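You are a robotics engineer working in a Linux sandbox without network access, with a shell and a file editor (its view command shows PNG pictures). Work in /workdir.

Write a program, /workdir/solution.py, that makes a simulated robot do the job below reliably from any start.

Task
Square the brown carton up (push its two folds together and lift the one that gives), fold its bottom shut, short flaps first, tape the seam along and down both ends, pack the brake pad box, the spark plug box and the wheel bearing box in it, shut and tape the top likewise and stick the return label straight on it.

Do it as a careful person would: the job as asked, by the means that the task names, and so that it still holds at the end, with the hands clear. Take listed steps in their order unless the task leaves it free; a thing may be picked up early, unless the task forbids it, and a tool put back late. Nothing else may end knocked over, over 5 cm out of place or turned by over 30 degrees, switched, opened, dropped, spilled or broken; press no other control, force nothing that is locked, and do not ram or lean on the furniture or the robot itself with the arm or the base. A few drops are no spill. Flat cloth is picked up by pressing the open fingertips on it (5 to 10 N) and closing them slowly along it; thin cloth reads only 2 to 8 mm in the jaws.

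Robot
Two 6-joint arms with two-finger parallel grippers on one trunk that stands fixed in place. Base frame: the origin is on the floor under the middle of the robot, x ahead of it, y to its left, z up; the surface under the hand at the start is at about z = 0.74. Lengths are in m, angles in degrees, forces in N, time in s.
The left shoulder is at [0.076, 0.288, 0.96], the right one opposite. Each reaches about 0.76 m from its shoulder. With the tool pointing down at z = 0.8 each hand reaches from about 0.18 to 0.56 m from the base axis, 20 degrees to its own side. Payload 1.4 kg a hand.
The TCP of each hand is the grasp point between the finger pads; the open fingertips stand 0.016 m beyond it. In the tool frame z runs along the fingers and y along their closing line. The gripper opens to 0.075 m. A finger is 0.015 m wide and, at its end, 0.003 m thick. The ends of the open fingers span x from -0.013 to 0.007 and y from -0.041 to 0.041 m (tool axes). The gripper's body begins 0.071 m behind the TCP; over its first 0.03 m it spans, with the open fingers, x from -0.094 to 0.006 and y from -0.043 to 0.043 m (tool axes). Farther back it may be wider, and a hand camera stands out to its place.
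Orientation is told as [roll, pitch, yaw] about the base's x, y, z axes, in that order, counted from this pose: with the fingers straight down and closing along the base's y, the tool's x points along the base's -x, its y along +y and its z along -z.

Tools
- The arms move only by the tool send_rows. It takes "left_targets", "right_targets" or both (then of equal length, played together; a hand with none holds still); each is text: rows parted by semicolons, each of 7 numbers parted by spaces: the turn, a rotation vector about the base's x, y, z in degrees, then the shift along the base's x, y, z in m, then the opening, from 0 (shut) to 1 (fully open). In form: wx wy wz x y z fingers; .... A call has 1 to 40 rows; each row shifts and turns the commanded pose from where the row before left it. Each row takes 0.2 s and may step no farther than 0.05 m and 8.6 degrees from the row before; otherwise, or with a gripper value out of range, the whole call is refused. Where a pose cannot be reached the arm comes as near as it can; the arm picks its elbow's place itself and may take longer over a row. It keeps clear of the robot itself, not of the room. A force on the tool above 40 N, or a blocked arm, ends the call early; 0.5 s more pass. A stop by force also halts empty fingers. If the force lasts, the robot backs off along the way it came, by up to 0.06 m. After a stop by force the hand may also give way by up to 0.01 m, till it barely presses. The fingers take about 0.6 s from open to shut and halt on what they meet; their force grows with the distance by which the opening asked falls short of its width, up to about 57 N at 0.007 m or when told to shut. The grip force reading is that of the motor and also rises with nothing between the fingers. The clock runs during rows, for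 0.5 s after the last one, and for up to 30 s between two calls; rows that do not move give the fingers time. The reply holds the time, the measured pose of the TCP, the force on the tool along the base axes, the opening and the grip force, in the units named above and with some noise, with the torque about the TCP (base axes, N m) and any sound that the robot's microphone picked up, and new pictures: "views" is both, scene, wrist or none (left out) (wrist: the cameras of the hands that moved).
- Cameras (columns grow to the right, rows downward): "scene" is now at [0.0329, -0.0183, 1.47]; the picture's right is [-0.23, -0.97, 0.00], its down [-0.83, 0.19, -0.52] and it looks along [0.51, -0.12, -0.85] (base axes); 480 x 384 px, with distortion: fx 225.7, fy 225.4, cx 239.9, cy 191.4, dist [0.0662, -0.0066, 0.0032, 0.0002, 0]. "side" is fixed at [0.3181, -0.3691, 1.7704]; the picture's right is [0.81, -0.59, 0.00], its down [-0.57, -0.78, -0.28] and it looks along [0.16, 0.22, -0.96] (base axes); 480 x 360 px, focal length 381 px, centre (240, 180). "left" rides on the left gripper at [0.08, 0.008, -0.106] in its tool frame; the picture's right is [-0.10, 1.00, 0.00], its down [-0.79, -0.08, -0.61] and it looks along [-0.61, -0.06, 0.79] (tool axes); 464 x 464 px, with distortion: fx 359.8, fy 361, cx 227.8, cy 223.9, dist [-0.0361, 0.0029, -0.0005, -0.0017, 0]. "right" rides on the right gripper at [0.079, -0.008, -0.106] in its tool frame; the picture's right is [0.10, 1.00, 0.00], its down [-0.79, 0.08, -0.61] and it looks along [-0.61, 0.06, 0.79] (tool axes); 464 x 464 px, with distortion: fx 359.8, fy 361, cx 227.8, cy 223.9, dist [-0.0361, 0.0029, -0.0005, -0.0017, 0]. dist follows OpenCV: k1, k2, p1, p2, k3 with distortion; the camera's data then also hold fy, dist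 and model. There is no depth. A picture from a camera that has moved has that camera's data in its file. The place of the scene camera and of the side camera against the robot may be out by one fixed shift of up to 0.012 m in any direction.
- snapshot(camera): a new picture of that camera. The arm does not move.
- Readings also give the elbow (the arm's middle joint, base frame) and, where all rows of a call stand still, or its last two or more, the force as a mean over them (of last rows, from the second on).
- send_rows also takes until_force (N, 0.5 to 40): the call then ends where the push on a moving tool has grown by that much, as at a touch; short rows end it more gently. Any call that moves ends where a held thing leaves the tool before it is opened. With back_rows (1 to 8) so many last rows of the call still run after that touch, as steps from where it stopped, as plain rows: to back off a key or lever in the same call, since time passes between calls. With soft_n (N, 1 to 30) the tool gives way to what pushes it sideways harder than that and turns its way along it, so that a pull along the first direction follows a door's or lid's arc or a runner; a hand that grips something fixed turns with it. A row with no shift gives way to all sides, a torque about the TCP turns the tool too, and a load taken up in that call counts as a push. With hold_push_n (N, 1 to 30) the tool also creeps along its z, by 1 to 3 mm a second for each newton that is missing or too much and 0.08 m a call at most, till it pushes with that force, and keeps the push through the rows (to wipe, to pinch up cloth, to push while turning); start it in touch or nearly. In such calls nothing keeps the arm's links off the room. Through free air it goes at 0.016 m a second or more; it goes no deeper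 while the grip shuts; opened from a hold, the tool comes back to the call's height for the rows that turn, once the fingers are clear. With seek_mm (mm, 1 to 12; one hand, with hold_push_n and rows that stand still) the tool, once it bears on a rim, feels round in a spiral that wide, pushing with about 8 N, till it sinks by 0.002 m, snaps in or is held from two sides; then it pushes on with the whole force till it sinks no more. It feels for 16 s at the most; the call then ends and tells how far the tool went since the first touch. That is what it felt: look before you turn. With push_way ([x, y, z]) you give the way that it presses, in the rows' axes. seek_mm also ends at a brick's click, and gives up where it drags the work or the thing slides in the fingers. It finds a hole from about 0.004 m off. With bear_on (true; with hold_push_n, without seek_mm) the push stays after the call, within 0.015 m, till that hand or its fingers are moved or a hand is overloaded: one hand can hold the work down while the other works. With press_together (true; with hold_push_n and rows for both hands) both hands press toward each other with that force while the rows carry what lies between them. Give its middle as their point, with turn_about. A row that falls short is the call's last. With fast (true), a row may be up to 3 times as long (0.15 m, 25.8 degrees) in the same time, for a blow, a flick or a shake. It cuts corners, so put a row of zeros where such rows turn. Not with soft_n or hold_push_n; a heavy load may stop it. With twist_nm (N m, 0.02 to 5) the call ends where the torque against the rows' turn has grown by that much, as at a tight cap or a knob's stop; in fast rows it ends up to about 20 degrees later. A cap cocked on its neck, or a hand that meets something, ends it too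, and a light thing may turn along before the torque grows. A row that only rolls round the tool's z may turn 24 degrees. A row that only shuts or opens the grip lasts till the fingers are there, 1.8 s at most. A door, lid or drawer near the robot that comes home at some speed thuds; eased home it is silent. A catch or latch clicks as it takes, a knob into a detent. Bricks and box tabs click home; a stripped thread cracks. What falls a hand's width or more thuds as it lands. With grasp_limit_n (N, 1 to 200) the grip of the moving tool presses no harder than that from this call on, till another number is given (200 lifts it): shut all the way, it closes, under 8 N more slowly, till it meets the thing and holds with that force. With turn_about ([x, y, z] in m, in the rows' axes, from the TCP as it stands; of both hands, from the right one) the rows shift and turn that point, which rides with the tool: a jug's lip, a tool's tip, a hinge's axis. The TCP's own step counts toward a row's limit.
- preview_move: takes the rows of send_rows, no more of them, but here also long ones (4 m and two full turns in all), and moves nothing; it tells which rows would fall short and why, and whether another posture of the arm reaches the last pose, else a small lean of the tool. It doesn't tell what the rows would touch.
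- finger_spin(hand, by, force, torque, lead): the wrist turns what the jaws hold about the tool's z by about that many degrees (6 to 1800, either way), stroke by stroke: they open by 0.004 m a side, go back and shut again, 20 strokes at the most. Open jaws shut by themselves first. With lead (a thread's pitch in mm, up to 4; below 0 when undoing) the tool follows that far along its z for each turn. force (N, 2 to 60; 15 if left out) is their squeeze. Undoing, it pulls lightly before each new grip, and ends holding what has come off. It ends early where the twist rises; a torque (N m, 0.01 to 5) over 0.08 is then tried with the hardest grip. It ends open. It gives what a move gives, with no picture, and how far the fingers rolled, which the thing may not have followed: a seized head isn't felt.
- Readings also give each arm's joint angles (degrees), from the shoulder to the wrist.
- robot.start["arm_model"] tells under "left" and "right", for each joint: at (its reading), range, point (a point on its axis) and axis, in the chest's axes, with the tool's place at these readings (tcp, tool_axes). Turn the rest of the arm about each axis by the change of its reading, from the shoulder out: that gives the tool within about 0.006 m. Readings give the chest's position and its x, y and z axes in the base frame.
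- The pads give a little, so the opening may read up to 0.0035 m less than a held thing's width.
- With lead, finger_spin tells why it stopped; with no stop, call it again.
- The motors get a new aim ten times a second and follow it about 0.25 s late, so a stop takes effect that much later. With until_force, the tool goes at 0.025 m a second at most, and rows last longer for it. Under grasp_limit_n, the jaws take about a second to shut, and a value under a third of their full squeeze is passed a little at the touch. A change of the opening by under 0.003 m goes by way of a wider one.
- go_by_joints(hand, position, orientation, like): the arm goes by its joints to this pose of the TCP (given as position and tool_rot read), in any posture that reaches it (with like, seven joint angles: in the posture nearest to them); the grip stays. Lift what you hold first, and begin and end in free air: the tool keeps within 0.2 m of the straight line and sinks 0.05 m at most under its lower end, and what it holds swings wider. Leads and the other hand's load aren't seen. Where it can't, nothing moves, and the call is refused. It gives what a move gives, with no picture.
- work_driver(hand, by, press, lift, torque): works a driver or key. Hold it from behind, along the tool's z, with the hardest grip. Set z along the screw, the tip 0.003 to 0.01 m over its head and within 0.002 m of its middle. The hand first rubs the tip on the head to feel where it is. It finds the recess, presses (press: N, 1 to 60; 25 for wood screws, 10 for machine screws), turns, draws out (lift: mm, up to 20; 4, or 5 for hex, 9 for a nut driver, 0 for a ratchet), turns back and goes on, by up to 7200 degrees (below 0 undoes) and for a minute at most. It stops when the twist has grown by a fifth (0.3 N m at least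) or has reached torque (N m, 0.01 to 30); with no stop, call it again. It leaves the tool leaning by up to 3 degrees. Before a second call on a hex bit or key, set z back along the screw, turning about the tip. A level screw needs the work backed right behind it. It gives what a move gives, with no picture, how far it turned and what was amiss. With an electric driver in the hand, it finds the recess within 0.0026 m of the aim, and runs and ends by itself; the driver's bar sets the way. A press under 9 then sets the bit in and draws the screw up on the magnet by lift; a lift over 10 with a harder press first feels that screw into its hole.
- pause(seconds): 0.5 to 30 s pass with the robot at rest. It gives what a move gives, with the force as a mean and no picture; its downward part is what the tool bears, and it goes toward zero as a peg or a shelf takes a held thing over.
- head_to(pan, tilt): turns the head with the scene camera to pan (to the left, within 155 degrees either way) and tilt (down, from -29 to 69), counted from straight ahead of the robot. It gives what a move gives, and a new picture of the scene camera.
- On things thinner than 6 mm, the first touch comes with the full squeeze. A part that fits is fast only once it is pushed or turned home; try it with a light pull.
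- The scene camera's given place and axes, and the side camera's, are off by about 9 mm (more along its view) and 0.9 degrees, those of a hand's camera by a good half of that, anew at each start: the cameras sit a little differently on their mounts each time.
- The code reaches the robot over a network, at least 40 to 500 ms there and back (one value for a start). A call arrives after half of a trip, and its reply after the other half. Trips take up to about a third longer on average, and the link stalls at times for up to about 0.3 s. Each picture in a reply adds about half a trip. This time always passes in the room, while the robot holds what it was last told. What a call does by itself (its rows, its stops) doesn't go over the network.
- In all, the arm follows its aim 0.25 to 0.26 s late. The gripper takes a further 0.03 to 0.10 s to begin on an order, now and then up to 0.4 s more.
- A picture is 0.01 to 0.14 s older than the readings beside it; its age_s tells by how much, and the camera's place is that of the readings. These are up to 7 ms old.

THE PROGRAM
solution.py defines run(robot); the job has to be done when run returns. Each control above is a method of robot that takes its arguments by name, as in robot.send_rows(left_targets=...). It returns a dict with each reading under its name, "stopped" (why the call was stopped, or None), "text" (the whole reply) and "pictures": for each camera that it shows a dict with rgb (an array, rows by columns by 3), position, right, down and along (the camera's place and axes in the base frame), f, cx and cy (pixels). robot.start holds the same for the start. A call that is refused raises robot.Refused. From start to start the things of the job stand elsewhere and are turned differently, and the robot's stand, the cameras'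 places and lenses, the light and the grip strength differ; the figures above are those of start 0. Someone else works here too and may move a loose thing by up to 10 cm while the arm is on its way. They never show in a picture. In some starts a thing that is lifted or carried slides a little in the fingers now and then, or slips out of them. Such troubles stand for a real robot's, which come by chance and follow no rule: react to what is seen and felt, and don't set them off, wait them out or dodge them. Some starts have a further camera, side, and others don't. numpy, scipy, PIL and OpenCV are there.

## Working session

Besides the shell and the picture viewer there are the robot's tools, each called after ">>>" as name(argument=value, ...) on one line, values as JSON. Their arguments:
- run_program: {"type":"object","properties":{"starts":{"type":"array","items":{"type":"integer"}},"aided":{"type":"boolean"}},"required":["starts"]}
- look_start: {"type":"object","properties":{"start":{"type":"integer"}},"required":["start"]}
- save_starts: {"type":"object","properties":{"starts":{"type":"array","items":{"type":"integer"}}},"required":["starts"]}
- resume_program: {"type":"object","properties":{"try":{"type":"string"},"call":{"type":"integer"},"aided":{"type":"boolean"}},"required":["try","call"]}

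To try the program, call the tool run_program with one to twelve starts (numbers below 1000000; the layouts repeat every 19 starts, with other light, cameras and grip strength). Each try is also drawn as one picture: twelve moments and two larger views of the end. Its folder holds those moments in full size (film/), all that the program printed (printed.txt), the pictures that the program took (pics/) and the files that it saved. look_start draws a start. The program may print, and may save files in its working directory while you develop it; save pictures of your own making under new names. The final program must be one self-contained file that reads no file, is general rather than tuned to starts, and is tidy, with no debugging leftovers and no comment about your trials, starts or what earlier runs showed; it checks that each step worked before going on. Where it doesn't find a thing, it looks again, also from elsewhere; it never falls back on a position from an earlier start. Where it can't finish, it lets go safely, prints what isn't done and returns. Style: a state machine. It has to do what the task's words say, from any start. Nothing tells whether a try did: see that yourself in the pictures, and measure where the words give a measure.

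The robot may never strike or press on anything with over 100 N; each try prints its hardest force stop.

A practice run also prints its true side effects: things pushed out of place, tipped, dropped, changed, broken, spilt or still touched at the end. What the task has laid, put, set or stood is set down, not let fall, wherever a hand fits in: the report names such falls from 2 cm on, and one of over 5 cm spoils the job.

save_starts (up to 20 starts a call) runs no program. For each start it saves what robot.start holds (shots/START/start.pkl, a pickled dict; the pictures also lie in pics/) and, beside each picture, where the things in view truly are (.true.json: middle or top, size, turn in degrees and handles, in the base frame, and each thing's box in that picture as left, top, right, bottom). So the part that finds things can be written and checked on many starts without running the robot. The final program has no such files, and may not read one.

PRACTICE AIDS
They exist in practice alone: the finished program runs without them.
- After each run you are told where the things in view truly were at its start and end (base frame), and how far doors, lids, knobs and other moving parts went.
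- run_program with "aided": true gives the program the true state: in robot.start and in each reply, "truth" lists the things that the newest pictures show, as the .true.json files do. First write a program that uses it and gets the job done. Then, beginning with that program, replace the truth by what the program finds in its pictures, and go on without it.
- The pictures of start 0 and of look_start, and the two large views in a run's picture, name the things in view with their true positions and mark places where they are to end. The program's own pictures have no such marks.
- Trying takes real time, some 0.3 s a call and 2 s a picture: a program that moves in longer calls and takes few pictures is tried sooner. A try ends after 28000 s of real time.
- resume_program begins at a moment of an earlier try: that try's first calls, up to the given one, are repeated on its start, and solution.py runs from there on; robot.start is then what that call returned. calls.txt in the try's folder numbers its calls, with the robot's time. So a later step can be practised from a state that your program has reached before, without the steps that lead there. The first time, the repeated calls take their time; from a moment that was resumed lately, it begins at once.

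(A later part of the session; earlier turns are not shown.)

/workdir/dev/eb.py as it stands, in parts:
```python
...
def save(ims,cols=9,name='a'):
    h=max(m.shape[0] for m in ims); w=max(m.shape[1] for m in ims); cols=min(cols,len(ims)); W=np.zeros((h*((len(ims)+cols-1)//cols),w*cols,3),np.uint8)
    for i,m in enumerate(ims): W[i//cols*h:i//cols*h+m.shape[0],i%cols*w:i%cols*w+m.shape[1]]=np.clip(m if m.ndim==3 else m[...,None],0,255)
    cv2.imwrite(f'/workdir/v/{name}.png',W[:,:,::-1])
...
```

>>> run_program(starts=[1,2,5,7,10,11,12,16], aided=true)

```text
start 1: the program ran to its end; ended at 1097 s after 519 calls; force stops 0; side effects: none; picture: runs/098_start1/film.png
truly, at the start (base frame, m): brown carton middle [0.377, -0.145, 0.742], turned -86.0 degrees; brake pad box middle [0.348, 0.084, 0.757], turned -105.0 degrees; brown carton inside top [0.332, -0.148, 0.828], turned -86.0 degrees; spark plug box middle [0.363, 0.253, 0.753], turned 142.0 degrees; wheel bearing box middle [0.492, 0.275, 0.752], turned -176.0 degrees; return label middle [0.535, 0.14, 0.815], turned -90.0 degrees; brown carton left bottom flap middle [0.285, -0.116, 0.749], turned to 0.0 degrees (shut 90.0, open 0.0); brown carton front bottom flap middle [0.283, -0.151, 0.742], turned to 0.0 degrees (shut 90.0, open 0.0); brown carton left wall middle [0.375, -0.11, 0.749], turned to 2.0 degrees (shut 90.0, open 0.0); label feeder middle [0.561, 0.14, 0.777], turned -90.0 degrees; brown carton left top flap middle [0.464, -0.104, 0.749], turned to 0.0 degrees (shut 90.0, open 0.0); brown carton front top flap middle [0.47, -0.139, 0.742], turned to 0.0 degrees (shut 90.0, open 0.0); brown carton back bottom flap middle [0.294, -0.32, 0.752], turned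 to 0.0 degrees (shut 90.0, open 0.0); brown carton back wall middle [0.388, -0.314, 0.752], turned to 178.0 degrees (shut 90.0, open 0.0); brown carton back top flap middle [0.482, -0.308, 0.752], turned to 0.0 degrees (shut 90.0, open 0.0)
truly, at the end (base frame, m): brown carton middle [0.349, -0.251, 0.876], turned -50.0 degrees; brake pad box middle [0.349, 0.127, 0.757], turned -105.0 degrees; brown carton inside top [0.415, -0.196, 0.921], turned -50.0 degrees; spark plug box middle [0.363, 0.253, 0.753], turned 142.0 degrees; wheel bearing box middle [0.492, 0.275, 0.752], turned -176.0 degrees; return label middle [0.535, 0.14, 0.815], turned -90.0 degrees; red tape gun middle [0.46, -0.568, 0.769], turned 45.0 degrees; brown carton front bottom flap middle [0.382, -0.224, 0.927], turned to 90.3 degrees (shut 90.0, open 0.0); brown carton front top flap middle [0.349, -0.251, 0.783], turned to 1.3 degrees (shut 90.0, open 0.0); yellow filter element middle [-0.03, 0.825, 0.769], turned 0.0 degrees; clogged black filter element middle [0.07, 0.905, 0.769], turned 0.0 degrees
truly, parts that move: brown carton left bottom flap turns from 90 (shut) to 0 (open) degrees: 0 at the start, 0 to 172 on the way, 93.3 at the end; brown carton front bottom flap turns from 90 (shut) to 0 (open) degrees: 0 at the start, -0.9 to 90.6 on the way, 90.3 at the end; brown carton left wall turns from 90 (shut) to 0 (open) degrees: 2 at the start, 2 to 135 on the way, 91.8 at the end; brown carton left top flap turns from 90 (shut) to 0 (open) degrees: 0 at the start, 0 to 0 on the way, 0 at the end; brown carton front top flap turns from 90 (shut) to 0 (open) degrees: 0 at the start, -0.9 to 8.6 on the way, 1.3 at the end; brown carton back bottom flap turns from 90 (shut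) to 0 (open) degrees: 0 at the start, -13.7 to 90.4 on the way, 90.3 at the end; brown carton back wall turns from 90 (shut) to 0 (open) degrees: 178 at the start, 45 to 178 on the way, 88.2 at the end; brown carton back top flap turns from 90 (shut) to 0 (open) degrees: 0 at the start, -2 to 3 on the way, -1.4 at the end
n hand [-0.0011 -0.0002  0.6249 -1.2973] 0.8
>235 rip >237 rip >238 rip >239 rip ## 240 tape_end
   pin 0.96 0.96 [ 0.1  -0.06  0.05] [  90.   60. -135.]
   in hand [0.0005 0.0005 0.2419 1.4073] 0.86
>246 rip >248 rip >249 rip >250 rip >252 rip    in hand [ 0.0006  0.     -0.0284 -0.1638] 0.81
>261 rip >265 rip >268 snap    in hand [ 0.0001 -0.0022 -2.292   2.1046] 0.66
## 279 check_tape
   K 281 [ 411 -179] 130 [90 90 90 90] | true [ 356 -233] -50 fbf 90
   tape [1.   0.92 0.58]
## 286 take_gun
   close tape gun 0.94 0.001
## 298 tape
   in hand [ 0.0011  0.0017  3.8676 -0.9459] 0.97
>311 rip >315 rip >319 rip    in hand [-0.001  -0.001  -0.0563 -1.3388] 0.79
>322 rip >323 rip >324 rip >325 rip >326 rip ## 327 tape_end
   pin 0.97 0.97 [ 0.1  -0.06  0.05] [  90.   60. -135.]
   in hand [0.0005 0.0006 0.2691 1.6315] 0.89
>333 rip >334 rip >335 rip >336 rip >337 rip >338 rip    in hand [ 0.0003  0.0001 -0.0272 -0.3137] 0.8
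>349 rip >350 rip >352 rip >356 snap    in hand [ 0.0003 -0.0014 -1.8308  2.0465] 0.68
## 366 check_tape
   K 368 [ 420 -188] 131 [90 90 90 90] | true [ 366 -243] -50 fbf 90
   tape [1.   1.   0.58]
## 373 take_gun
   close tape gun 0.97 0.001
## 385 tape
   in hand [ 0.0022 -0.0003  3.7336 -0.4204] 0.95
>397 rip >398 rip >401 rip >406 rip    in hand [-0.0005 -0.0011 -0.5742 -2.0697] 0.78
>409 rip >410 rip >411 rip >412 rip ## 413 tape_end
   pin 0.91 0.91 [ 0.1  -0.06  0.05] [  90.   60. -135.]
   in hand [-0.0001  0.0002  0.5562  1.6551] 0.87
>419 rip >420 rip >421 rip >422 rip >423 rip >424 rip    in hand [ 0.0005 -0.0001 -0.1672 -0.5912] 0.78
>436 rip Trouble in tape_end: the carton gives way to the roller ['step:2070', 'tape_end:1866', 'roll_on_wall:1807'].
## 436 recover
>440 snap    in hand [ 0.0011 -0.0019 -2.5315  2.1026] 0.68
   K 450 [ 464 -223] 132 [90 90 90 90] | true [ 411 -280] -48 fbf 90
## 450 check_tape
   K 451 [ 465 -223] 132 [90 90 90 90] | true [ 411 -280] -48 fbf 90
   tape [1.   1.   0.42]
## 456 take_gun
   clasp 0.66 [(array([-0.91, -0.  , -0.42]), 0.65), (array([ 0.47, -0.83, -0.3 ]), 0)] [0. 0. 0.]
   K 468 [ 406 -189] 130 [90 90 90 90] | true [ 351 -243] -51 fbf 90 rbf 93 rw 92
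   close tape gun 0.97 0.001
## 478 tape
   in hand [ 0.002   0.0015  3.8785 -0.8766] 0.96
Trouble in tape: no tape comes off the roll ['step:2070', 'tape:1826', 'roll_on_wall:1811'].
## 506 recover
   in hand [ -0.0045   0.0016 -12.0857   5.7571] 0.45
   K 519 [ 404 -197] 130 [90 90 90 90] | true [ 349 -251] -50 fbf 90
## 519 take_gun

start 2: the program ran to its end; ended at 192 s after 92 calls; force stops 0; side effects: none; picture: runs/098_start2/film.png
truly, at the start (base frame, m): brown carton middle [0.428, -0.23, 0.742], turned -92.0 degrees; brake pad box middle [0.274, 0.161, 0.757], turned -53.0 degrees; brown carton inside top [0.383, -0.228, 0.828], turned -92.0 degrees; spark plug box middle [0.357, -0.002, 0.753], turned -14.0 degrees; wheel bearing box middle [0.382, 0.144, 0.752], turned -52.0 degrees; return label middle [0.487, 0.093, 0.815], turned -87.0 degrees; brown carton left bottom flap middle [0.339, -0.192, 0.749], turned to 0.0 degrees (shut 90.0, open 0.0); brown carton front bottom flap middle [0.334, -0.227, 0.742], turned to 0.0 degrees (shut 90.0, open 0.0); brown carton left wall middle [0.429, -0.195, 0.749], turned to 2.0 degrees (shut 90.0, open 0.0); brown carton back bottom flap middle [0.329, -0.397, 0.752], turned to 0.0 degrees (shut 90.0, open 0.0); brown carton back wall middle [0.423, -0.399, 0.752], turned to 178.0 degrees (shut 90.0, open 0.0); brown carton left top flap middle [0.519, -0.197, 0.749], turned to 0.0 degrees (shut 90.0, open 0.0); brown carton front top flap middle [0.522, -0.232, 0.742], turned to 0.0 degrees (shut 90.0, open 0.0); brown carton back top flap middle [0.517, -0.402, 0.752], turned to 0.0 degrees (shut 90.0, open 0.0); leaflet middle [0.69, -0.224, 0.873], turned -92.0 degrees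; label feeder middle [0.513, 0.095, 0.777], turned -87.0 degrees
truly, at the end (base frame, m): brown carton middle [0.423, -0.274, 0.742], turned -93.0 degrees; brake pad box middle [0.274, 0.161, 0.757], turned -53.0 degrees; brown carton inside top [0.378, -0.272, 0.828], turned -93.0 degrees; spark plug box middle [0.426, 0.231, 0.753], turned -15.0 degrees; wheel bearing box middle [0.382, 0.144, 0.752], turned -52.0 degrees; return label middle [0.487, 0.093, 0.815], turned -87.0 degrees; brown carton right bottom flap middle [0.327, -0.399, 0.828], turned to -0.0 degrees (shut 90.0, open 0.0); brown carton back bottom flap middle [0.328, -0.286, 0.915], turned to 0.0 degrees (shut 90.0, open 0.0); brown carton back wall middle [0.422, -0.29, 0.915], turned to 95.6 degrees (shut 90.0, open 0.0); brown carton front bottom flap middle [0.329, -0.269, 0.743], turned to 1.1 degrees (shut 90.0, open 0.0)
truly, parts that move: brown carton left bottom flap turns from 90 (shut) to 0 (open) degrees: 0 at the start, 0 to 0 on the way, 0 at the end; brown carton front bottom flap turns from 90 (shut) to 0 (open) degrees: 0 at the start, 0 to 1.8 on the way, 1.1 at the end; brown carton left wall turns from 90 (shut) to 0 (open) degrees: 2 at the start, 2 to 135 on the way, 84.4 at the end; brown carton back bottom flap turns from 90 (shut) to 0 (open) degrees: 0 at the start, 0 to 0 on the way, 0 at the end; brown carton back wall turns from 90 (shut) to 0 (open) degrees: 178 at the start, 45 to 178 on the way, 95.6 at the end; brown carton left top flap turns from 90 (shut) to 0 (open) degrees: 0 at the start, 0 to 0.5 on the way, 0.5 at the end; brown carton front top flap turns from 90 (shut) to 0 (open) degrees: 0 at the start, 0 to 0.2 on the way, 0.2 at the end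; brown carton back top flap turns from 90 (shut) to 0 (open) degrees: 0 at the start, 0 to 0 on the way, 0 at the end
## 0 survey
   calibrated 16 1.0 1.5 0
   vs|feeder [2 2] 1|spark [3 2] -3|brake [4 1] -0|bearing [6 3] -3|gun [9 7] -0|blank [5 3] 1
## 42 clear
   close spark box 1.0 -0.002
   aside spark [0.42  0.24  0.752] 0.89
## 64 straighten
## 64 square
## 80 stand_up
   pinch ('left', 3, 30, 0.02, 18) 0.82
left [0.17 0.55 1.02] [66. -3. 84. 84. -2. -6.] room 19.0 gap 0.171 52 own 0.171
left [ 0.2573 -0.2432  0.9193] [-85.  47.  76.  -9.  49. -62.] room 31.0 gap 0.01 26 own 0.012
left [0.17 0.55 1.02] [66. -3. 84. 84. -2. -6.] room 19.0 gap 0.171 52 own 0.171
left [ 0.2573 -0.2432  0.9193] [-85.  47.  76.  -9.  49. -62.] room 31.0 gap 0.01 26 own 0.012
Trouble in stand_up: no free way for the left hand ['travel:400', 'route:2225', 'route:395'].
## 80 recover
   K 86 [ 429 -279] 88 [0 0 0 0] | true [ 423 -274] -93 bw 96
## 86 stand_up
   pinch ('left', 3, 30, 0.02, 18) 0.82
left [0.17 0.55 1.02] [66. -3. 84. 84. -2. -6.] room 19.0 gap 0.171 52 own 0.171
left [ 0.2573 -0.2432  0.9193] [-85.  47.  76.  -9.  49. -62.] room 31.0 gap 0.01 26 own 0.012
left [0.17 0.55 1.02] [66. -3. 84. 84. -2. -6.] room 19.0 gap 0.171 52 own 0.171
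left [ 0.2573 -0.2432  0.9193] [-85.  47.  76.  -9.  49. -62.] room 31.0 gap 0.01 26 own 0.012
Trouble in stand_up: no free way for the left hand ['travel:400', 'route:2225', 'route:395'].
## 86 recover
   K 92 [ 429 -279] 88 [0 0 0 0] | true [ 423 -274] -93 bw 96
## 92 stand_up

start 5: the program ran to its end; ended at 121 s after 68 calls; force stops 2, the hardest at 46 N; side effects: none; picture: runs/098_start5/film.png
truly, at the start (base frame, m): brown carton middle [0.475, -0.131, 0.742], turned -92.0 degrees; brake pad box middle [0.388, 0.066, 0.757], turned -92.0 degrees; brown carton inside top [0.43, -0.13, 0.828], turned -92.0 degrees; spark plug box middle [0.406, 0.234, 0.753], turned 169.0 degrees; wheel bearing box middle [0.521, 0.213, 0.752], turned 134.0 degrees; return label middle [0.48, 0.088, 0.815], turned -105.0 degrees; brown carton left bottom flap middle [0.386, -0.094, 0.749], turned to 0.0 degrees (shut 90.0, open 0.0); brown carton front bottom flap middle [0.381, -0.129, 0.742], turned to 0.0 degrees (shut 90.0, open 0.0); brown carton left wall middle [0.476, -0.096, 0.749], turned to 2.0 degrees (shut 90.0, open 0.0); brown carton back bottom flap middle [0.376, -0.298, 0.752], turned to 0.0 degrees (shut 90.0, open 0.0); brown carton back wall middle [0.47, -0.301, 0.752], turned to 178.0 degrees (shut 90.0, open 0.0); brown carton left top flap middle [0.566, -0.099, 0.749], turned to 0.0 degrees (shut 90.0, open 0.0); label feeder middle [0.505, 0.081, 0.777], turned -105.0 degrees; brown carton front top flap middle [0.569, -0.134, 0.742], turned to 0.0 degrees (shut 90.0, open 0.0); brown carton back top flap middle [0.564, -0.304, 0.752], turned to 0.0 degrees (shut 90.0, open 0.0)
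truly, at the end (base frame, m): brown carton middle [0.475, -0.131, 0.742], turned -92.0 degrees; brake pad box middle [0.388, 0.066, 0.757], turned -92.0 degrees; brown carton inside top [0.43, -0.13, 0.828], turned -92.0 degrees; spark plug box middle [0.406, 0.234, 0.753], turned 169.0 degrees; wheel bearing box middle [0.521, 0.213, 0.752], turned 134.0 degrees; return label middle [0.48, 0.088, 0.815], turned -105.0 degrees; brown carton back bottom flap middle [0.376, -0.298, 0.752], turned to 0.0 degrees (shut 90.0, open 0.0); red tape gun middle [0.525, -0.522, 0.769], turned 3.0 degrees
truly, parts that move: brown carton left bottom flap turns from 90 (shut) to 0 (open) degrees: 0 at the start, 0 to 0 on the way, 0 at the end; brown carton front bottom flap turns from 90 (shut) to 0 (open) degrees: 0 at the start, 0 to 0 on the way, 0 at the end; brown carton left wall turns from 90 (shut) to 0 (open) degrees: 2 at the start, 2 to 2 on the way, 2 at the end; brown carton back bottom flap turns from 90 (shut) to 0 (open) degrees: 0 at the start, 0 to 0 on the way, 0 at the end; brown carton back wall turns from 90 (shut) to 0 (open) degrees: 178 at the start, 178 to 178 on the way, 178 at the end; brown carton left top flap turns from 90 (shut) to 0 (open) degrees: 0 at the start, 0 to 0 on the way, 0 at the end; brown carton front top flap turns from 90 (shut) to 0 (open) degrees: 0 at the start, 0 to 0 on the way, 0 at the end; brown carton back top flap turns from 90 (shut) to 0 (open) degrees: 0 at the start, 0 to 0 on the way, 0 at the end
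## 0 survey
   calibrated 16 1.0 2.4 0
   vs|feeder [-8  1] -0|spark [-9  2] 0|brake [-5  1] 0|bearing [-8  2] -2|gun [-7  5] -1|blank [-9  1] 1
## 42 clear
   close brake box 0.83 -0.009
Trouble in clear: a move was cut short: stopped in row 1 (left hand): the force on the tool passed its limit at 46 N (the readings are from after the stop); the command ['track:313', 'follow:2241', 'follow:306'].
## 48 recover
## 55 clear
   close brake box 0.81 -0.008
Trouble in clear: a move was cut short: stopped in row 1 (left hand): the force on the tool passed its limit at 45 N (the readings are from after the stop); the command ['track:313', 'follow:2241', 'follow:306'].
## 61 recover
## 68 clear

start 7: the program ran to its end; ended at 335 s after 148 calls; force stops 0; side effects: none; picture: runs/098_start7/film.png
truly, at the start (base frame, m): brown carton middle [0.422, -0.237, 0.742], turned -1.0 degrees; brake pad box middle [0.333, 0.076, 0.757], turned -160.0 degrees; brown carton inside top [0.421, -0.282, 0.828], turned -1.0 degrees; spark plug box middle [0.406, -0.046, 0.753], turned -172.0 degrees; wheel bearing box middle [0.523, 0.172, 0.752], turned -165.0 degrees; return label middle [0.578, -0.013, 0.815], turned -103.0 degrees; brown carton left wall middle [0.387, -0.236, 0.749], turned to 2.0 degrees (shut 90.0, open 0.0); brown carton left bottom flap middle [0.385, -0.326, 0.749], turned to 0.0 degrees (shut 90.0, open 0.0); brown carton front bottom flap middle [0.42, -0.331, 0.742], turned to 0.0 degrees (shut 90.0, open 0.0); brown carton left top flap middle [0.389, -0.147, 0.749], turned to 0.0 degrees (shut 90.0, open 0.0); brown carton front top flap middle [0.424, -0.143, 0.742], turned to 0.0 degrees (shut 90.0, open 0.0); brown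 carton back wall middle [0.592, -0.241, 0.752], turned to 178.0 degrees (shut 90.0, open 0.0); brown carton back bottom flap middle [0.59, -0.335, 0.752], turned to 0.0 degrees (shut 90.0, open 0.0); brown carton back top flap middle [0.594, -0.147, 0.752], turned to 0.0 degrees (shut 90.0, open 0.0); red tape gun middle [0.484, -0.561, 0.769], turned -15.0 degrees; label feeder middle [0.603, -0.019, 0.777], turned -103.0 degrees
truly, at the end (base frame, m): brake pad box middle [0.417, 0.089, 0.757], turned -160.0 degrees; brown carton inside top [0.333, -0.17, 0.828], turned -80.0 degrees; spark plug box middle [0.366, 0.17, 0.753], turned -172.0 degrees; wheel bearing box middle [0.523, 0.172, 0.752], turned -165.0 degrees; return label middle [0.578, -0.013, 0.815], turned -103.0 degrees; brown carton back bottom flap middle [0.313, -0.346, 0.751], turned to 0.4 degrees (shut 90.0, open 0.0); brown carton back wall middle [0.406, -0.33, 0.752], turned to 178.0 degrees (shut 90.0, open 0.0); red tape gun middle [0.484, -0.561, 0.769], turned -15.0 degrees
truly, parts that move: brown carton left wall turns from 90 (shut) to 0 (open) degrees: 2 at the start, 2 to 2 on the way, 2 at the end; brown carton left bottom flap turns from 90 (shut) to 0 (open) degrees: 0 at the start, 0 to 0 on the way, 0 at the end; brown carton front bottom flap turns from 90 (shut) to 0 (open) degrees: 0 at the start, 0 to 0.1 on the way, 0.1 at the end; brown carton left top flap turns from 90 (shut) to 0 (open) degrees: 0 at the start, 0 to 0.4 on the way, 0.2 at the end; brown carton front top flap turns from 90 (shut) to 0 (open) degrees: 0 at the start, 0 to 0 on the way, 0 at the end; brown carton back wall turns from 90 (shut) to 0 (open) degrees: 178 at the start, 178 to 178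 on the way, 178 at the end; brown carton back bottom flap turns from 90 (shut) to 0 (open) degrees: 0 at the start, 0 to 0.5 on the way, 0.4 at the end; brown carton back top flap turns from 90 (shut) to 0 (open) degrees: 0 at the start, 0 to 0 on the way, 0 at the end
## 0 survey
   calibrated 16 1.0 1.5 0
   vs|feeder [1 9] 1|spark [1 5] 6|brake [3 4] 2|bearing [-1  6] -4|gun [ 9 13] 1|blank [6 7] 1
## 42 clear
   close spark box 1.0 -0.002
   aside spark [0.36  0.18  0.752] 0.82
   close brake box 1.0 -0.005
   aside brake [0.42  0.1   0.755] 0.76
## 85 straighten
   drag [ 0.513 -0.231] -90 -> [ 0.38 -0.23] -32 0.078
   drag [ 0.398 -0.241] -67 -> [ 0.38 -0.23] -32 0.079
   drag [ 0.396 -0.241] -50 -> [ 0.38 -0.23] -32 0.079
   drag [ 0.398 -0.242] -31 -> [ 0.38 -0.23] -31 0.077
   drag [ 0.399 -0.242] -13 -> [ 0.38 -0.23] -13 0.041
   drag [ 0.397 -0.242] -12 -> [ 0.38 -0.23] -12 0.04
   drag [ 0.397 -0.241] -12 -> [ 0.38 -0.23] -12 0.038

start 10: the program ran to its end; ended at 1345 s after 634 calls; force stops 0; side effects: none; picture: runs/098_start10/film.png
truly, at the start (base frame, m): brown carton middle [0.519, -0.22, 0.742], turned -111.0 degrees; brake pad box middle [0.341, -0.048, 0.757], turned -113.0 degrees; brown carton inside top [0.477, -0.204, 0.828], turned -111.0 degrees; spark plug box middle [0.401, 0.084, 0.753], turned -110.0 degrees; wheel bearing box middle [0.496, 0.215, 0.752], turned 98.0 degrees; return label middle [0.646, 0.079, 0.815], turned -70.0 degrees; brown carton front bottom flap middle [0.431, -0.186, 0.742], turned to 0.0 degrees (shut 90.0, open 0.0); brown carton left bottom flap middle [0.447, -0.155, 0.749], turned to 0.0 degrees (shut 90.0, open 0.0); brown carton back bottom flap middle [0.371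, -0.345, 0.752], turned to 0.0 degrees (shut 90.0, open 0.0); brown carton left wall middle [0.531, -0.187, 0.749], turned to 2.0 degrees (shut 90.0, open 0.0); brown carton back wall middle [0.458, -0.379, 0.752], turned to 178.0 degrees (shut 90.0, open 0.0); brown carton front top flap middle [0.606, -0.253, 0.742], turned to 0.0 degrees (shut 90.0, open 0.0); brown carton left top flap middle [0.615, -0.219, 0.749], turned to 0.0 degrees (shut 90.0, open 0.0); brown carton back top flap middle [0.546, -0.412, 0.752], turned to 0.0 degrees (shut 90.0, open 0.0)
truly, at the end (base frame, m): brake pad box middle [0.412, -0.242, 0.764], turned 127.0 degrees; brown carton inside top [0.402, -0.185, 0.748], turned -53.0 degrees; spark plug box middle [0.459, -0.182, 0.76], turned -52.0 degrees; wheel bearing box middle [0.426, -0.244, 0.793], turned 127.0 degrees; return label middle [0.444, -0.161, 0.845], turned -142.0 degrees; brown carton back wall middle [0.336, -0.242, 0.792], turned to 92.3 degrees (shut 90.0, open 0.0); brown carton back top flap middle [0.371, -0.216, 0.843], turned to 89.9 degrees (shut 90.0, open 0.0)
truly, parts that move: brown carton front bottom flap turns from 90 (shut) to 0 (open) degrees: 0 at the start, -1.5 to 90.5 on the way, 90 at the end; brown carton left bottom flap turns from 90 (shut) to 0 (open) degrees: 0 at the start, 0 to 172 on the way, 89.7 at the end; brown carton back bottom flap turns from 90 (shut) to 0 (open) degrees: 0 at the start, -13.3 to 90.4 on the way, 90 at the end; brown carton left wall turns from 90 (shut) to 0 (open) degrees: 2 at the start, 2 to 135 on the way, 87.7 at the end; brown carton back wall turns from 90 (shut) to 0 (open) degrees: 178 at the start, 45 to 178 on the way, 92.3 at the end;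 brown carton front top flap turns from 90 (shut) to 0 (open) degrees: 0 at the start, -14 to 90.3 on the way, 90.2 at the end; brown carton left top flap turns from 90 (shut) to 0 (open) degrees: 0 at the start, 0 to 172 on the way, 93.6 at the end; brown carton back top flap turns from 90 (shut) to 0 (open) degrees: 0 at the start, -1.5 to 90.6 on the way, 89.9 at the end
(array([0.57, 0.71, 0.41]), 0)] [ -0. -24.   0.]
   K 323 [ 381 -151] 92 [0 0 0 0] | true [ 379 -151] -88 rw 88
   pinch ('left', 3, 30, 0.02, 18) 0.82
   K 336 [391 -97] 94 [ 3  1 -2  1] | true [473 -89] -85 
## 336 pack
   pack spark 12 [0.97 0.44]
   close spark box 1.0 -0.003
   K 361 [ 392 -102] 93 [ 4  1 -2  1] | true [474 -96] -86 
   pack brake 35 [0.6 1. ]
   close brake box 0.73 -0.003
   K 386 [ 392 -102] 93 [ 4  1 -2  1] | true [474 -96] -86 
   pack bearing 28 [1. 1.]
   close bearing box 0.95 -0.005
   K 410 [ 392 -102] 93 [ 4  1 -2  1] | true [474 -96] -86 
## 410 fold_short
   clasp 1.4 [(array([-0.84, -0.  , -0.54]), 0.65), (array([ 0.84, -0.  , -0.54]), 0.65)] [0. 0. 0.]
   K 422 [ 395 -127] 83 [ 3  1 -3  1] | true [ 477 -137] -97 rw 88
   K 434 [ 395 -127] 83 [100  60  -1   2] | true [ 477 -137] -97 rtf 60 rw 88
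## 434 fold_long
   clasp 1.4 [(array([-0.84, -0.  , -0.54]), 0.65), (array([ 0.84, -0.  , -0.54]), 0.65)] [0. 0. 0.]
   K 446 [ 392 -176] 62 [100  60   0   1] | true [ 467 -215] -117 rtf 60 rw 88 rbf 90
   K 471 [ 391 -177] 63 [92 91 62 64] | true [ 467 -215] -117 rw 88 rtf 89 rbf 90
## 471 take_gun
   clasp 0.27 [(array([-0.84, -0.  , -0.54]), 0.65), (array([ 0.37, -0.32, -0.87]), 0)] [0. 0. 0.]
Trouble in take_gun: a move was cut short: stopped in row 19 (left hand): the arm was blocked (hand on something outside); the commanded pose is now the measured one ['carry:1416', 'follow:2241', 'follow:306'].
## 478 recover
   K 486 [ 407 -187] 128 [92 92 54 63] | true [ 471 -134] -53 btf 53 bw 92 rtf 89
## 486 take_gun
   close tape gun 0.99 -0.0
## 496 tape
   in hand [ 0.0033  0.0005  0.6152 -2.2281] 0.83
>509 rip >513 rip    in hand [-0.0018  0.0002  1.6298 -2.5997] 0.75
>519 rip >520 rip >521 rip >522 rip >523 rip ## 524 tape_end
   pin 0.98 1.0 [ 0.09 -0.06  0.05] [  75.   50. -135.]
   in hand [0.0002 0.0016 0.6914 2.0201] 0.76
>530 rip >531 rip >532 rip >533 rip >534 rip >535 rip >537 rip    in hand [ 0.0007  0.0006  0.06   -0.0697] 0.74
>546 rip >550 rip >551 snap, rip >553 snap, rip, snap    in hand [ 0.001  -0.0027 -2.2751  1.9256] 0.86
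## 564 check_tape
   K 566 [ 408 -186] 127 [90 90 90 90] | true [ 471 -133] -53 bw 92 btf 90 rtf 90
   tape [1. 1. 1.]
## 571 return_gun
   close tape gun 1.0 -0.001
   in hand [-0.0048  0.0072  0.3003 -0.2701] 0.82
## 590 take_label
   close label 0.98 -0.004
   label 30 1 0.7 [-0.0062  0.0061 -0.0019]
## 607 stick_label
## 631 check_label
The label lies 0 degrees off the seam.
## 634 done

start 11: the program ran to its end; ended at 267 s after 122 calls; force stops 1, the hardest at 40 N; side effects: none; picture: runs/098_start11/film.png
truly, at the start (base frame, m): brown carton middle [0.372, -0.117, 0.742], turned -89.0 degrees; brake pad box middle [0.197, 0.098, 0.757], turned -157.0 degrees; brown carton inside top [0.328, -0.117, 0.828], turned -89.0 degrees; spark plug box middle [0.346, 0.095, 0.753], turned -60.0 degrees; wheel bearing box middle [0.341, 0.212, 0.752], turned 74.0 degrees; return label middle [0.494, 0.134, 0.815], turned -94.0 degrees; brown carton left bottom flap middle [0.282, -0.083, 0.749], turned to 0.0 degrees (shut 90.0, open 0.0); brown carton front bottom flap middle [0.278, -0.118, 0.742], turned to 0.0 degrees (shut 90.0, open 0.0); brown carton left wall middle [0.372, -0.081, 0.749], turned to 2.0 degrees (shut 90.0, open 0.0); brown carton left top flap middle [0.462, -0.08, 0.749], turned to 0.0 degrees (shut 90.0, open 0.0); brown carton front top flap middle [0.466, -0.115, 0.742], turned to 0.0 degrees (shut 90.0, open 0.0); brown carton back bottom flap middle [0.282, -0.288, 0.752], turned to 0.0 degrees (shut 90.0, open 0.0); brown carton back wall middle [0.375, -0.286, 0.752], turned to 178.0 degrees (shut 90.0, open 0.0); label feeder middle [0.519, 0.132, 0.777], turned -94.0 degrees; brown carton back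 top flap middle [0.469, -0.285, 0.752], turned to 0.0 degrees (shut 90.0, open 0.0); leaflet middle [0.646, -0.281, 0.873], turned -88.0 degrees
truly, at the end (base frame, m): brown carton middle [0.403, 0.031, 0.742], turned -100.0 degrees; brake pad box middle [0.197, 0.098, 0.757], turned -157.0 degrees; brown carton inside top [0.359, 0.039, 0.828], turned -100.0 degrees; spark plug box middle [0.353, 0.187, 0.753], turned -9.0 degrees; wheel bearing box middle [0.343, 0.24, 0.752], turned 81.0 degrees; return label middle [0.51, 0.193, 0.815], turned -99.0 degrees; red tape gun middle [0.338, -0.494, 0.769], turned 15.0 degrees
truly, parts that move: brown carton left bottom flap turns from 90 (shut) to 0 (open) degrees: 0 at the start, 0 to 0.1 on the way, 0.1 at the end; brown carton front bottom flap turns from 90 (shut) to 0 (open) degrees: 0 at the start, 0 to 0.1 on the way, 0 at the end; brown carton left wall turns from 90 (shut) to 0 (open) degrees: 2 at the start, 2 to 2 on the way, 2 at the end; brown carton left top flap turns from 90 (shut) to 0 (open) degrees: 0 at the start, 0 to 0.3 on the way, 0.2 at the end; brown carton front top flap turns from 90 (shut) to 0 (open) degrees: 0 at the start, 0 to 0.2 on the way, 0.1 at the end; brown carton back bottom flap turns from 90 (shut) to 0 (open) degrees: 0 at the start, 0 to 0.2 on the way, 0.2 at the end; brown carton back wall turns from 90 (shut) to 0 (open) degrees: 178 at the start, 178 to 178 on the way, 178 at the end; brown carton back top flap turns from 90 (shut) to 0 (open) degrees: 0 at the start, 0 to 0.2 on the way, 0.2 at the end
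## 0 survey
   calibrated 16 1.0 1.5 0
   vs|feeder [-3 -4] -0|spark [-1 -3] -3|brake [-1 -3] 1|bearing [-1 -5] 0|gun [-1  2] 1|blank [-2 -2] 1
## 42 clear
   close spark box 0.88 -0.003
   aside spark [0.34  0.1   0.752] 0.79
## 64 straighten
   drag [ 0.373 -0.204] -2 -> [ 0.38 -0.16] -2 -0.028
   drag [ 0.385 -0.175] 0 -> [ 0.41 -0.16] 0 -0.014
   drag [ 0.4   -0.169] 1 -> [ 0.38 -0.16] 1 -0.009
## 91 square
Trouble in square: a move was cut short: stopped in row 8 (left hand): the force on the tool passed its limit at 40 N (the readings are from after the stop); the command ['square:1591', 'follow:2241', 'follow:306'].
## 97 recover
## 105 straighten
## 105 square
Trouble in square: the fold does not give ['run:2183', 'step:2070', 'square:1600'].
## 114 recover
## 122 straighten

start 12: the program ran to its end; ended at 214 s after 101 calls; force stops 0; side effects: none; picture: runs/098_start12/film.png
truly, at the start (base frame, m): brown carton middle [0.358, -0.171, 0.742], turned -95.0 degrees; brake pad box middle [0.252, 0.195, 0.757], turned -88.0 degrees; brown carton inside top [0.314, -0.168, 0.828], turned -95.0 degrees; spark plug box middle [0.276, 0.029, 0.753], turned 32.0 degrees; wheel bearing box middle [0.387, 0.202, 0.752], turned 152.0 degrees; return label middle [0.485, 0.09, 0.815], turned -90.0 degrees; brown carton left bottom flap middle [0.271, -0.129, 0.749], turned to 0.0 degrees (shut 90.0, open 0.0); brown carton front bottom flap middle [0.264, -0.164, 0.742], turned to 0.0 degrees (shut 90.0, open 0.0); brown carton left wall middle [0.361, -0.136, 0.749], turned to 2.0 degrees (shut 90.0, open 0.0); label feeder middle [0.511, 0.09, 0.777], turned -90.0 degrees; brown carton left top flap middle [0.451, -0.144, 0.749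], turned to 0.0 degrees (shut 90.0, open 0.0); brown carton front top flap middle [0.452, -0.179, 0.742], turned to 0.0 degrees (shut 90.0, open 0.0); brown carton back bottom flap middle [0.251, -0.333, 0.752], turned to 0.0 degrees (shut 90.0, open 0.0); brown carton back wall middle [0.344, -0.341, 0.752], turned to 178.0 degrees (shut 90.0, open 0.0); brown carton back top flap middle [0.438, -0.348, 0.752], turned to 0.0 degrees (shut 90.0, open 0.0)
truly, at the end (base frame, m): brown carton middle [0.35, -0.204, 0.742], turned -94.0 degrees; brake pad box middle [0.252, 0.195, 0.757], turned -88.0 degrees; spark plug box middle [0.333, 0.098, 0.753], turned 62.0 degrees; wheel bearing box middle [0.387, 0.202, 0.752], turned 152.0 degrees; return label middle [0.485, 0.09, 0.815], turned -90.0 degrees; brown carton right bottom flap middle [0.252, -0.327, 0.828], turned to 0.0 degrees (shut 90.0, open 0.0); red tape gun middle [0.384, -0.581, 0.769], turned 10.0 degrees; brown carton back bottom flap middle [0.256, -0.213, 0.915], turned to 0.0 degrees (shut 90.0, open 0.0); brown carton back wall middle [0.349, -0.219, 0.915], turned to 95.3 degrees (shut 90.0, open 0.0); brown carton back top flap middle [0.443, -0.226, 0.915], turned to 0.0 degrees (shut 90.0, open 0.0)
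truly, parts that move: brown carton left bottom flap turns from 90 (shut) to 0 (open) degrees: 0 at the start, 0 to 0 on the way, 0 at the end; brown carton front bottom flap turns from 90 (shut) to 0 (open) degrees: 0 at the start, 0 to 0.6 on the way, 0.6 at the end; brown carton left wall turns from 90 (shut) to 0 (open) degrees: 2 at the start, 2 to 135 on the way, 84.7 at the end; brown carton left top flap turns from 90 (shut) to 0 (open) degrees: 0 at the start, 0 to 0 on the way, 0 at the end; brown carton front top flap turns from 90 (shut) to 0 (open) degrees: 0 at the start, 0 to 0.2 on the way, 0.2 at the end; brown carton back bottom flap turns from 90 (shut) to 0 (open) degrees: 0 at the start, 0 to 0 on the way, 0 at the end; brown carton back wall turns from 90 (shut) to 0 (open) degrees: 178 at the start, 45 to 178 on the way, 95.3 at the end; brown carton back top flap turns from 90 (shut) to 0 (open) degrees: 0 at the start, 0 to 0 on the way, 0 at the end
## 0 survey
   calibrated 16 1.0 1.4 0
   vs|feeder [ 5 -2] 1|spark [ 7 -4] 7|brake [ 9 -3] -3|bearing [ 8 -2] -2|gun [11  4] -1|blank [ 8 -2] 1
## 42 clear
   close spark box 1.0 -0.001
   aside spark [0.34  0.1   0.753] 0.6
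## 64 straighten
   drag [ 0.36  -0.257] 4 -> [ 0.36 -0.22] 4 0.02
## 73 square
## 89 stand_up
   pinch ('left', 3, 30, 0.02, 18) 0.82
left [0.17 0.55 1.02] [66. -3. 84. 84. -2. -6.] room 16.0 gap 0.171 52 own 0.171
left [ 0.1885 -0.173   0.9193] [-94.  34.  99. -15.  55. -57.] room 25.0 gap 0.003 25 own 0.003
left [0.17 0.55 1.02] [66. -3. 84. 84. -2. -6.] room 16.0 gap 0.171 52 own 0.171
left [ 0.1885 -0.173   0.9193] [-94.  34.  99. -15.  55. -57.] room 25.0 gap 0.003 25 own 0.003
Trouble in stand_up: no free way for the left hand ['travel:400', 'route:2225', 'route:395'].
## 89 recover
   K 95 [ 359 -213] 86 [0 0 0 0] | true [ 350 -204] -94 bw 95
## 95 stand_up
   pinch ('left', 3, 30, 0.02, 18) 0.82
left [0.17 0.55 1.02] [66. -3. 84. 84. -2. -6.] room 16.0 gap 0.171 52 own 0.171
left [ 0.1885 -0.173   0.9193] [-94.  34.  99. -15.  55. -57.] room 25.0 gap 0.003 25 own 0.003
left [0.17 0.55 1.02] [66. -3. 84. 84. -2. -6.] room 16.0 gap 0.171 52 own 0.171
left [ 0.1885 -0.173   0.9193] [-94.  34.  99. -15.  55. -57.] room 25.0 gap 0.003 25 own 0.003
Trouble in stand_up: no free way for the left hand ['travel:400', 'route:2225', 'route:395'].
## 95 recover
   K 101 [ 359 -213] 86 [0 0 0 0] | true [ 350 -204] -94 bw 95
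## 101 stand_up

start 16: the program ran to its end; ended at 368 s after 169 calls; force stops 0; side effects: none; picture: runs/098_start16/film.png
truly, at the start (base frame, m): brown carton middle [0.298, -0.129, 0.742], turned -89.0 degrees; brake pad box middle [0.262, 0.127, 0.757], turned -100.0 degrees; brown carton inside top [0.254, -0.13, 0.828], turned -89.0 degrees; spark plug box middle [0.351, 0.101, 0.753], turned -76.0 degrees; wheel bearing box middle [0.3, 0.265, 0.752], turned 106.0 degrees; return label middle [0.392, 0.258, 0.815], turned -91.0 degrees; label feeder middle [0.418, 0.257, 0.777], turned -91.0 degrees; brown carton left wall middle [0.298, -0.094, 0.749], turned to 2.0 degrees (shut 90.0, open 0.0); brown carton left top flap middle [0.388, -0.092, 0.749], turned to 0.0 degrees (shut 90.0, open 0.0); brown carton front top flap middle [0.392, -0.127, 0.742], turned to 0.0 degrees (shut 90.0, open 0.0); brown carton left bottom flap middle [0.208, -0.096, 0.749], turned to 0.0 degrees (shut 90.0, open 0.0); brown carton front bottom flap middle [0.205, -0.131, 0.742], turned to 0.0 degrees (shut 90.0, open 0.0); brown carton back wall middle [0.302, -0.299, 0.752], turned to 178.0 degrees (shut 90.0, open 0.0); brown carton back top flap middle [0.396, -0.297, 0.752], turned to 0.0 degrees (shut 90.0, open 0.0); brown carton back bottom flap middle [0.208, -0.301, 0.752], turned to 0.0 degrees (shut 90.0, open 0.0); leaflet middle [0.687, -0.126, 0.873], turned -100.0 degrees
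truly, at the end (base frame, m): brown carton middle [0.291, -0.118, 0.876], turned -123.0 degrees; brake pad box middle [0.262, 0.127, 0.757], turned -100.0 degrees; spark plug box middle [0.353, 0.112, 0.753], turned -78.0 degrees; wheel bearing box middle [0.3, 0.265, 0.752], turned 106.0 degrees; return label middle [0.392, 0.258, 0.815], turned -91.0 degrees; brown carton right bottom flap middle [0.322, -0.231, 0.921], turned to 93.0 degrees (shut 90.0, open 0.0); red tape gun middle [0.494, -0.519, 0.769], turned 14.0 degrees; brown carton back bottom flap middle [0.432, -0.208, 0.97], turned to 8.4 degrees (shut 90.0, open 0.0); brown carton front bottom flap middle [0.32, -0.136, 0.953], turned to 53.3 degrees (shut 90.0, open 0.0); label feeder middle [0.418, 0.257, 0.777], turned -91.0 degrees; brown carton back wall middle [0.438, -0.211, 0.876], turned to 90.1 degrees (shut 90.0, open 0.0)
truly, parts that move: brown carton left wall turns from 90 (shut) to 0 (open) degrees: 2 at the start, 2 to 135 on the way, 89.9 at the end; brown carton left top flap turns from 90 (shut) to 0 (open) degrees: 0 at the start, 0 to 0 on the way, 0 at the end; brown carton front top flap turns from 90 (shut) to 0 (open) degrees: 0 at the start, 0 to 13.4 on the way, 1.8 at the end; brown carton left bottom flap turns from 90 (shut) to 0 (open) degrees: 0 at the start, 0 to 169.1 on the way, 89.5 at the end; brown carton front bottom flap turns from 90 (shut) to 0 (open) degrees: 0 at the start, -1.5 to 90.3 on the way, 53.3 at the end; brown carton back wall turns from 90 (shut) to 0 (open) degrees: 178 at the start, 45 to 178 on the way, 90.1 at the end; brown carton back top flap turns from 90 (shut) to 0 (open) degrees: 0 at the start, -5.1 to 0.7 on the way, -1.2 at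 the end; brown carton back bottom flap turns from 90 (shut) to 0 (open) degrees: 0 at the start, -13.7 to 19.4 on the way, 8.4 at the end
## 0 survey
   calibrated 16 1.0 1.5 0
   vs|feeder [-10   4] 1|spark [-10   3] 4|brake [-7  5] -2|bearing [-8  5] 0|gun [-7  3] 0|blank [-5  1] 1
## 42 clear
## 42 straighten
## 42 square
Trouble in square: a fingertip slid over its fold ['run:2183', 'step:2070', 'square:1593'].
## 48 recover
## 56 straighten
   drag [ 0.29 -0.14] 0 -> [ 0.38 -0.21] 0 0.015
## 65 square
## 81 stand_up
   pinch ('left', 3, 30, 0.02, 18) 0.82
   K 94 [ 448 -115] 98 [0 1 0 3] | true [ 367 -122] -82 rw 83
## 94 fold_short
   pinch ('left', 2, 30, 0.02, 0) 1.0
   K 107 [ 394 -121] 84 [ 1  0 -4  2] | true [ 315 -107] -95 rw 83
   K 119 [ 392 -113] 85 [91 95 -1 -1] | true [ 312 -107] -95 rbf 93
## 119 fold_long
   clasp 1.4 [(array([-0.91, -0.  , -0.42]), 0.65), (array([ 0.91, -0.  , -0.42]), 0.65)] [0. 0. 0.]
   K 131 [ 394 -178] 65 [92 96  0 -1] | true [ 322 -143] -116 rbf 93
Trouble in fold_long: a long flap does not go down ['step:2070', 'fold_long:1700', 'fold:1688'].
## 161 recover
   K 169 [ 359 -163] 59 [92 95 61 10] | true [ 291 -118] -123 rbf 93 bbf 8 fbf 53 bw 90
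## 169 fold_long
```

```bash
cd /workdir; cat runs/098_start10/printed.txt | head -48 | cut -c1-170; python3 - <<'E'
from PIL import Image
m=Image.open('runs/098_start10/film.png'); print(m.size); w,h=m.size; m.crop((0,int(h*0.58),w,h)).resize((1000,int(h*0.42*1000/w))).save('v/a.png')
E
```

```text
## 0 survey
   calibrated 16 1.0 1.4 0
   vs|spark [6 4] 1|brake [9 0] -1|bearing [9 3] 1|blank [2 3] 0
## 42 clear
   close spark box 1.0 -0.003
   aside spark [0.4   0.12  0.751] 0.92
   close brake box 0.95 -0.005
   aside brake [0.34  0.2   0.754] 0.79
## 85 straighten
   drag [ 0.491 -0.297] 21 -> [ 0.41 -0.21] 21 0.061
## 94 square
## 110 stand_up
   pinch ('left', 3, 30, 0.02, 18) 0.82
   K 123 [ 432 -112] 93 [ 4 -1 -3  5] | true [ 341 -116] -86 rw 83
## 123 fold_short
   pinch ('left', 2, 30, 0.02, 0) 1.0
   K 136 [ 414 -134] 84 [ 2  0 -5  5] | true [ 323 -119] -95 rw 83
   K 148 [ 414 -133] 85 [ 96 100  -3  -1] | true [ 323 -127] -94 rbf 94
## 148 fold_long
   clasp 1.4 [(array([-0.91, -0.  , -0.42]), 0.65), (array([ 0.91, -0.  , -0.42]), 0.65)] [0. 0. 0.]
   K 160 [ 394 -179] 64 [ 96 100  -1   1] | true [ 312 -143] -115 rbf 94
   K 186 [ 392 -181] 60 [92 91 58 66] | true [ 316 -139] -119 rbf 94 bbf 48 fbf 54
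## 186 take_gun
   clasp 0.8 [(array([-0.91, -0.07, -0.42]), 0.65), (array([ 0.47, -0.57, -0.68]), 0)] [0. 0. 0.]
   K 198 [ 409 -186] 132 [92 91 56 64] | true [ 339 -243] -48 fbf 53 rbf 94
   close tape gun 0.93 0.001
   in hand [-0.0061  0.005   2.2795 -1.9678] 0.94
   close tape gun 1.0 -0.0
## 224 tape
   in hand [ 0.0023  0.0001  2.2387 -2.5844] 0.81
>235 rip >240 rip    in hand [-0.0012 -0.0008  0.6736 -1.8161] 0.74
>247 rip >248 rip >249 rip >250 rip >251 rip ## 252 tape_end
   pin 1.0 1.0 [ 0.1  -0.06  0.05] [  60.   60. -135.]
   in hand [0.0005 0.0006 0.2374 1.7335] 0.76
>258 rip >259 rip >260 rip >261 rip >262 rip >263 rip >264 rip    in hand [ 0.      0.0004  0.0544 -0.1066] 0.73
>273 rip >281 snap    in hand [ 0.0024 -0.0022 -3.7217  0.6779] 0.74
## 292 check_tape
   K 294 [ 406 -184] 131 [90 90 90 90] | true [ 335 -240] -49 fbf 90
   tape [1.   1.   0.83]
## 299 turn_over
   clasp 0.8 [(array([-0.91, -0.  , -0.42]), 0.65), (array([ 0.47, -0.57, -0.68]), 0)] [0. 0. 0.]
   K 311 [ 393 -156] 91 [90 90 90 90] | true [ 303 -158] -89 rw 88 rbf 94 fbf 90
   clasp 0.4 [(array([-0.81,  0.51,  0.29]), 0), (array([0.57, 0.71, 0.41]), 0)] [ -0. -24.   0.]
   K 323 [ 381 -151] 92 [0 0 0 0] | true [ 379 -151] -88 rw 88
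   pinch ('left', 3, 30, 0.02, 18) 0.82
   K 336 [391 -97] 94 [ 3  1 -2  1] | true [473 -89] -85 
## 336 pack
   pack spark 12 [0.97 0.44]
(1280, 1000)
```

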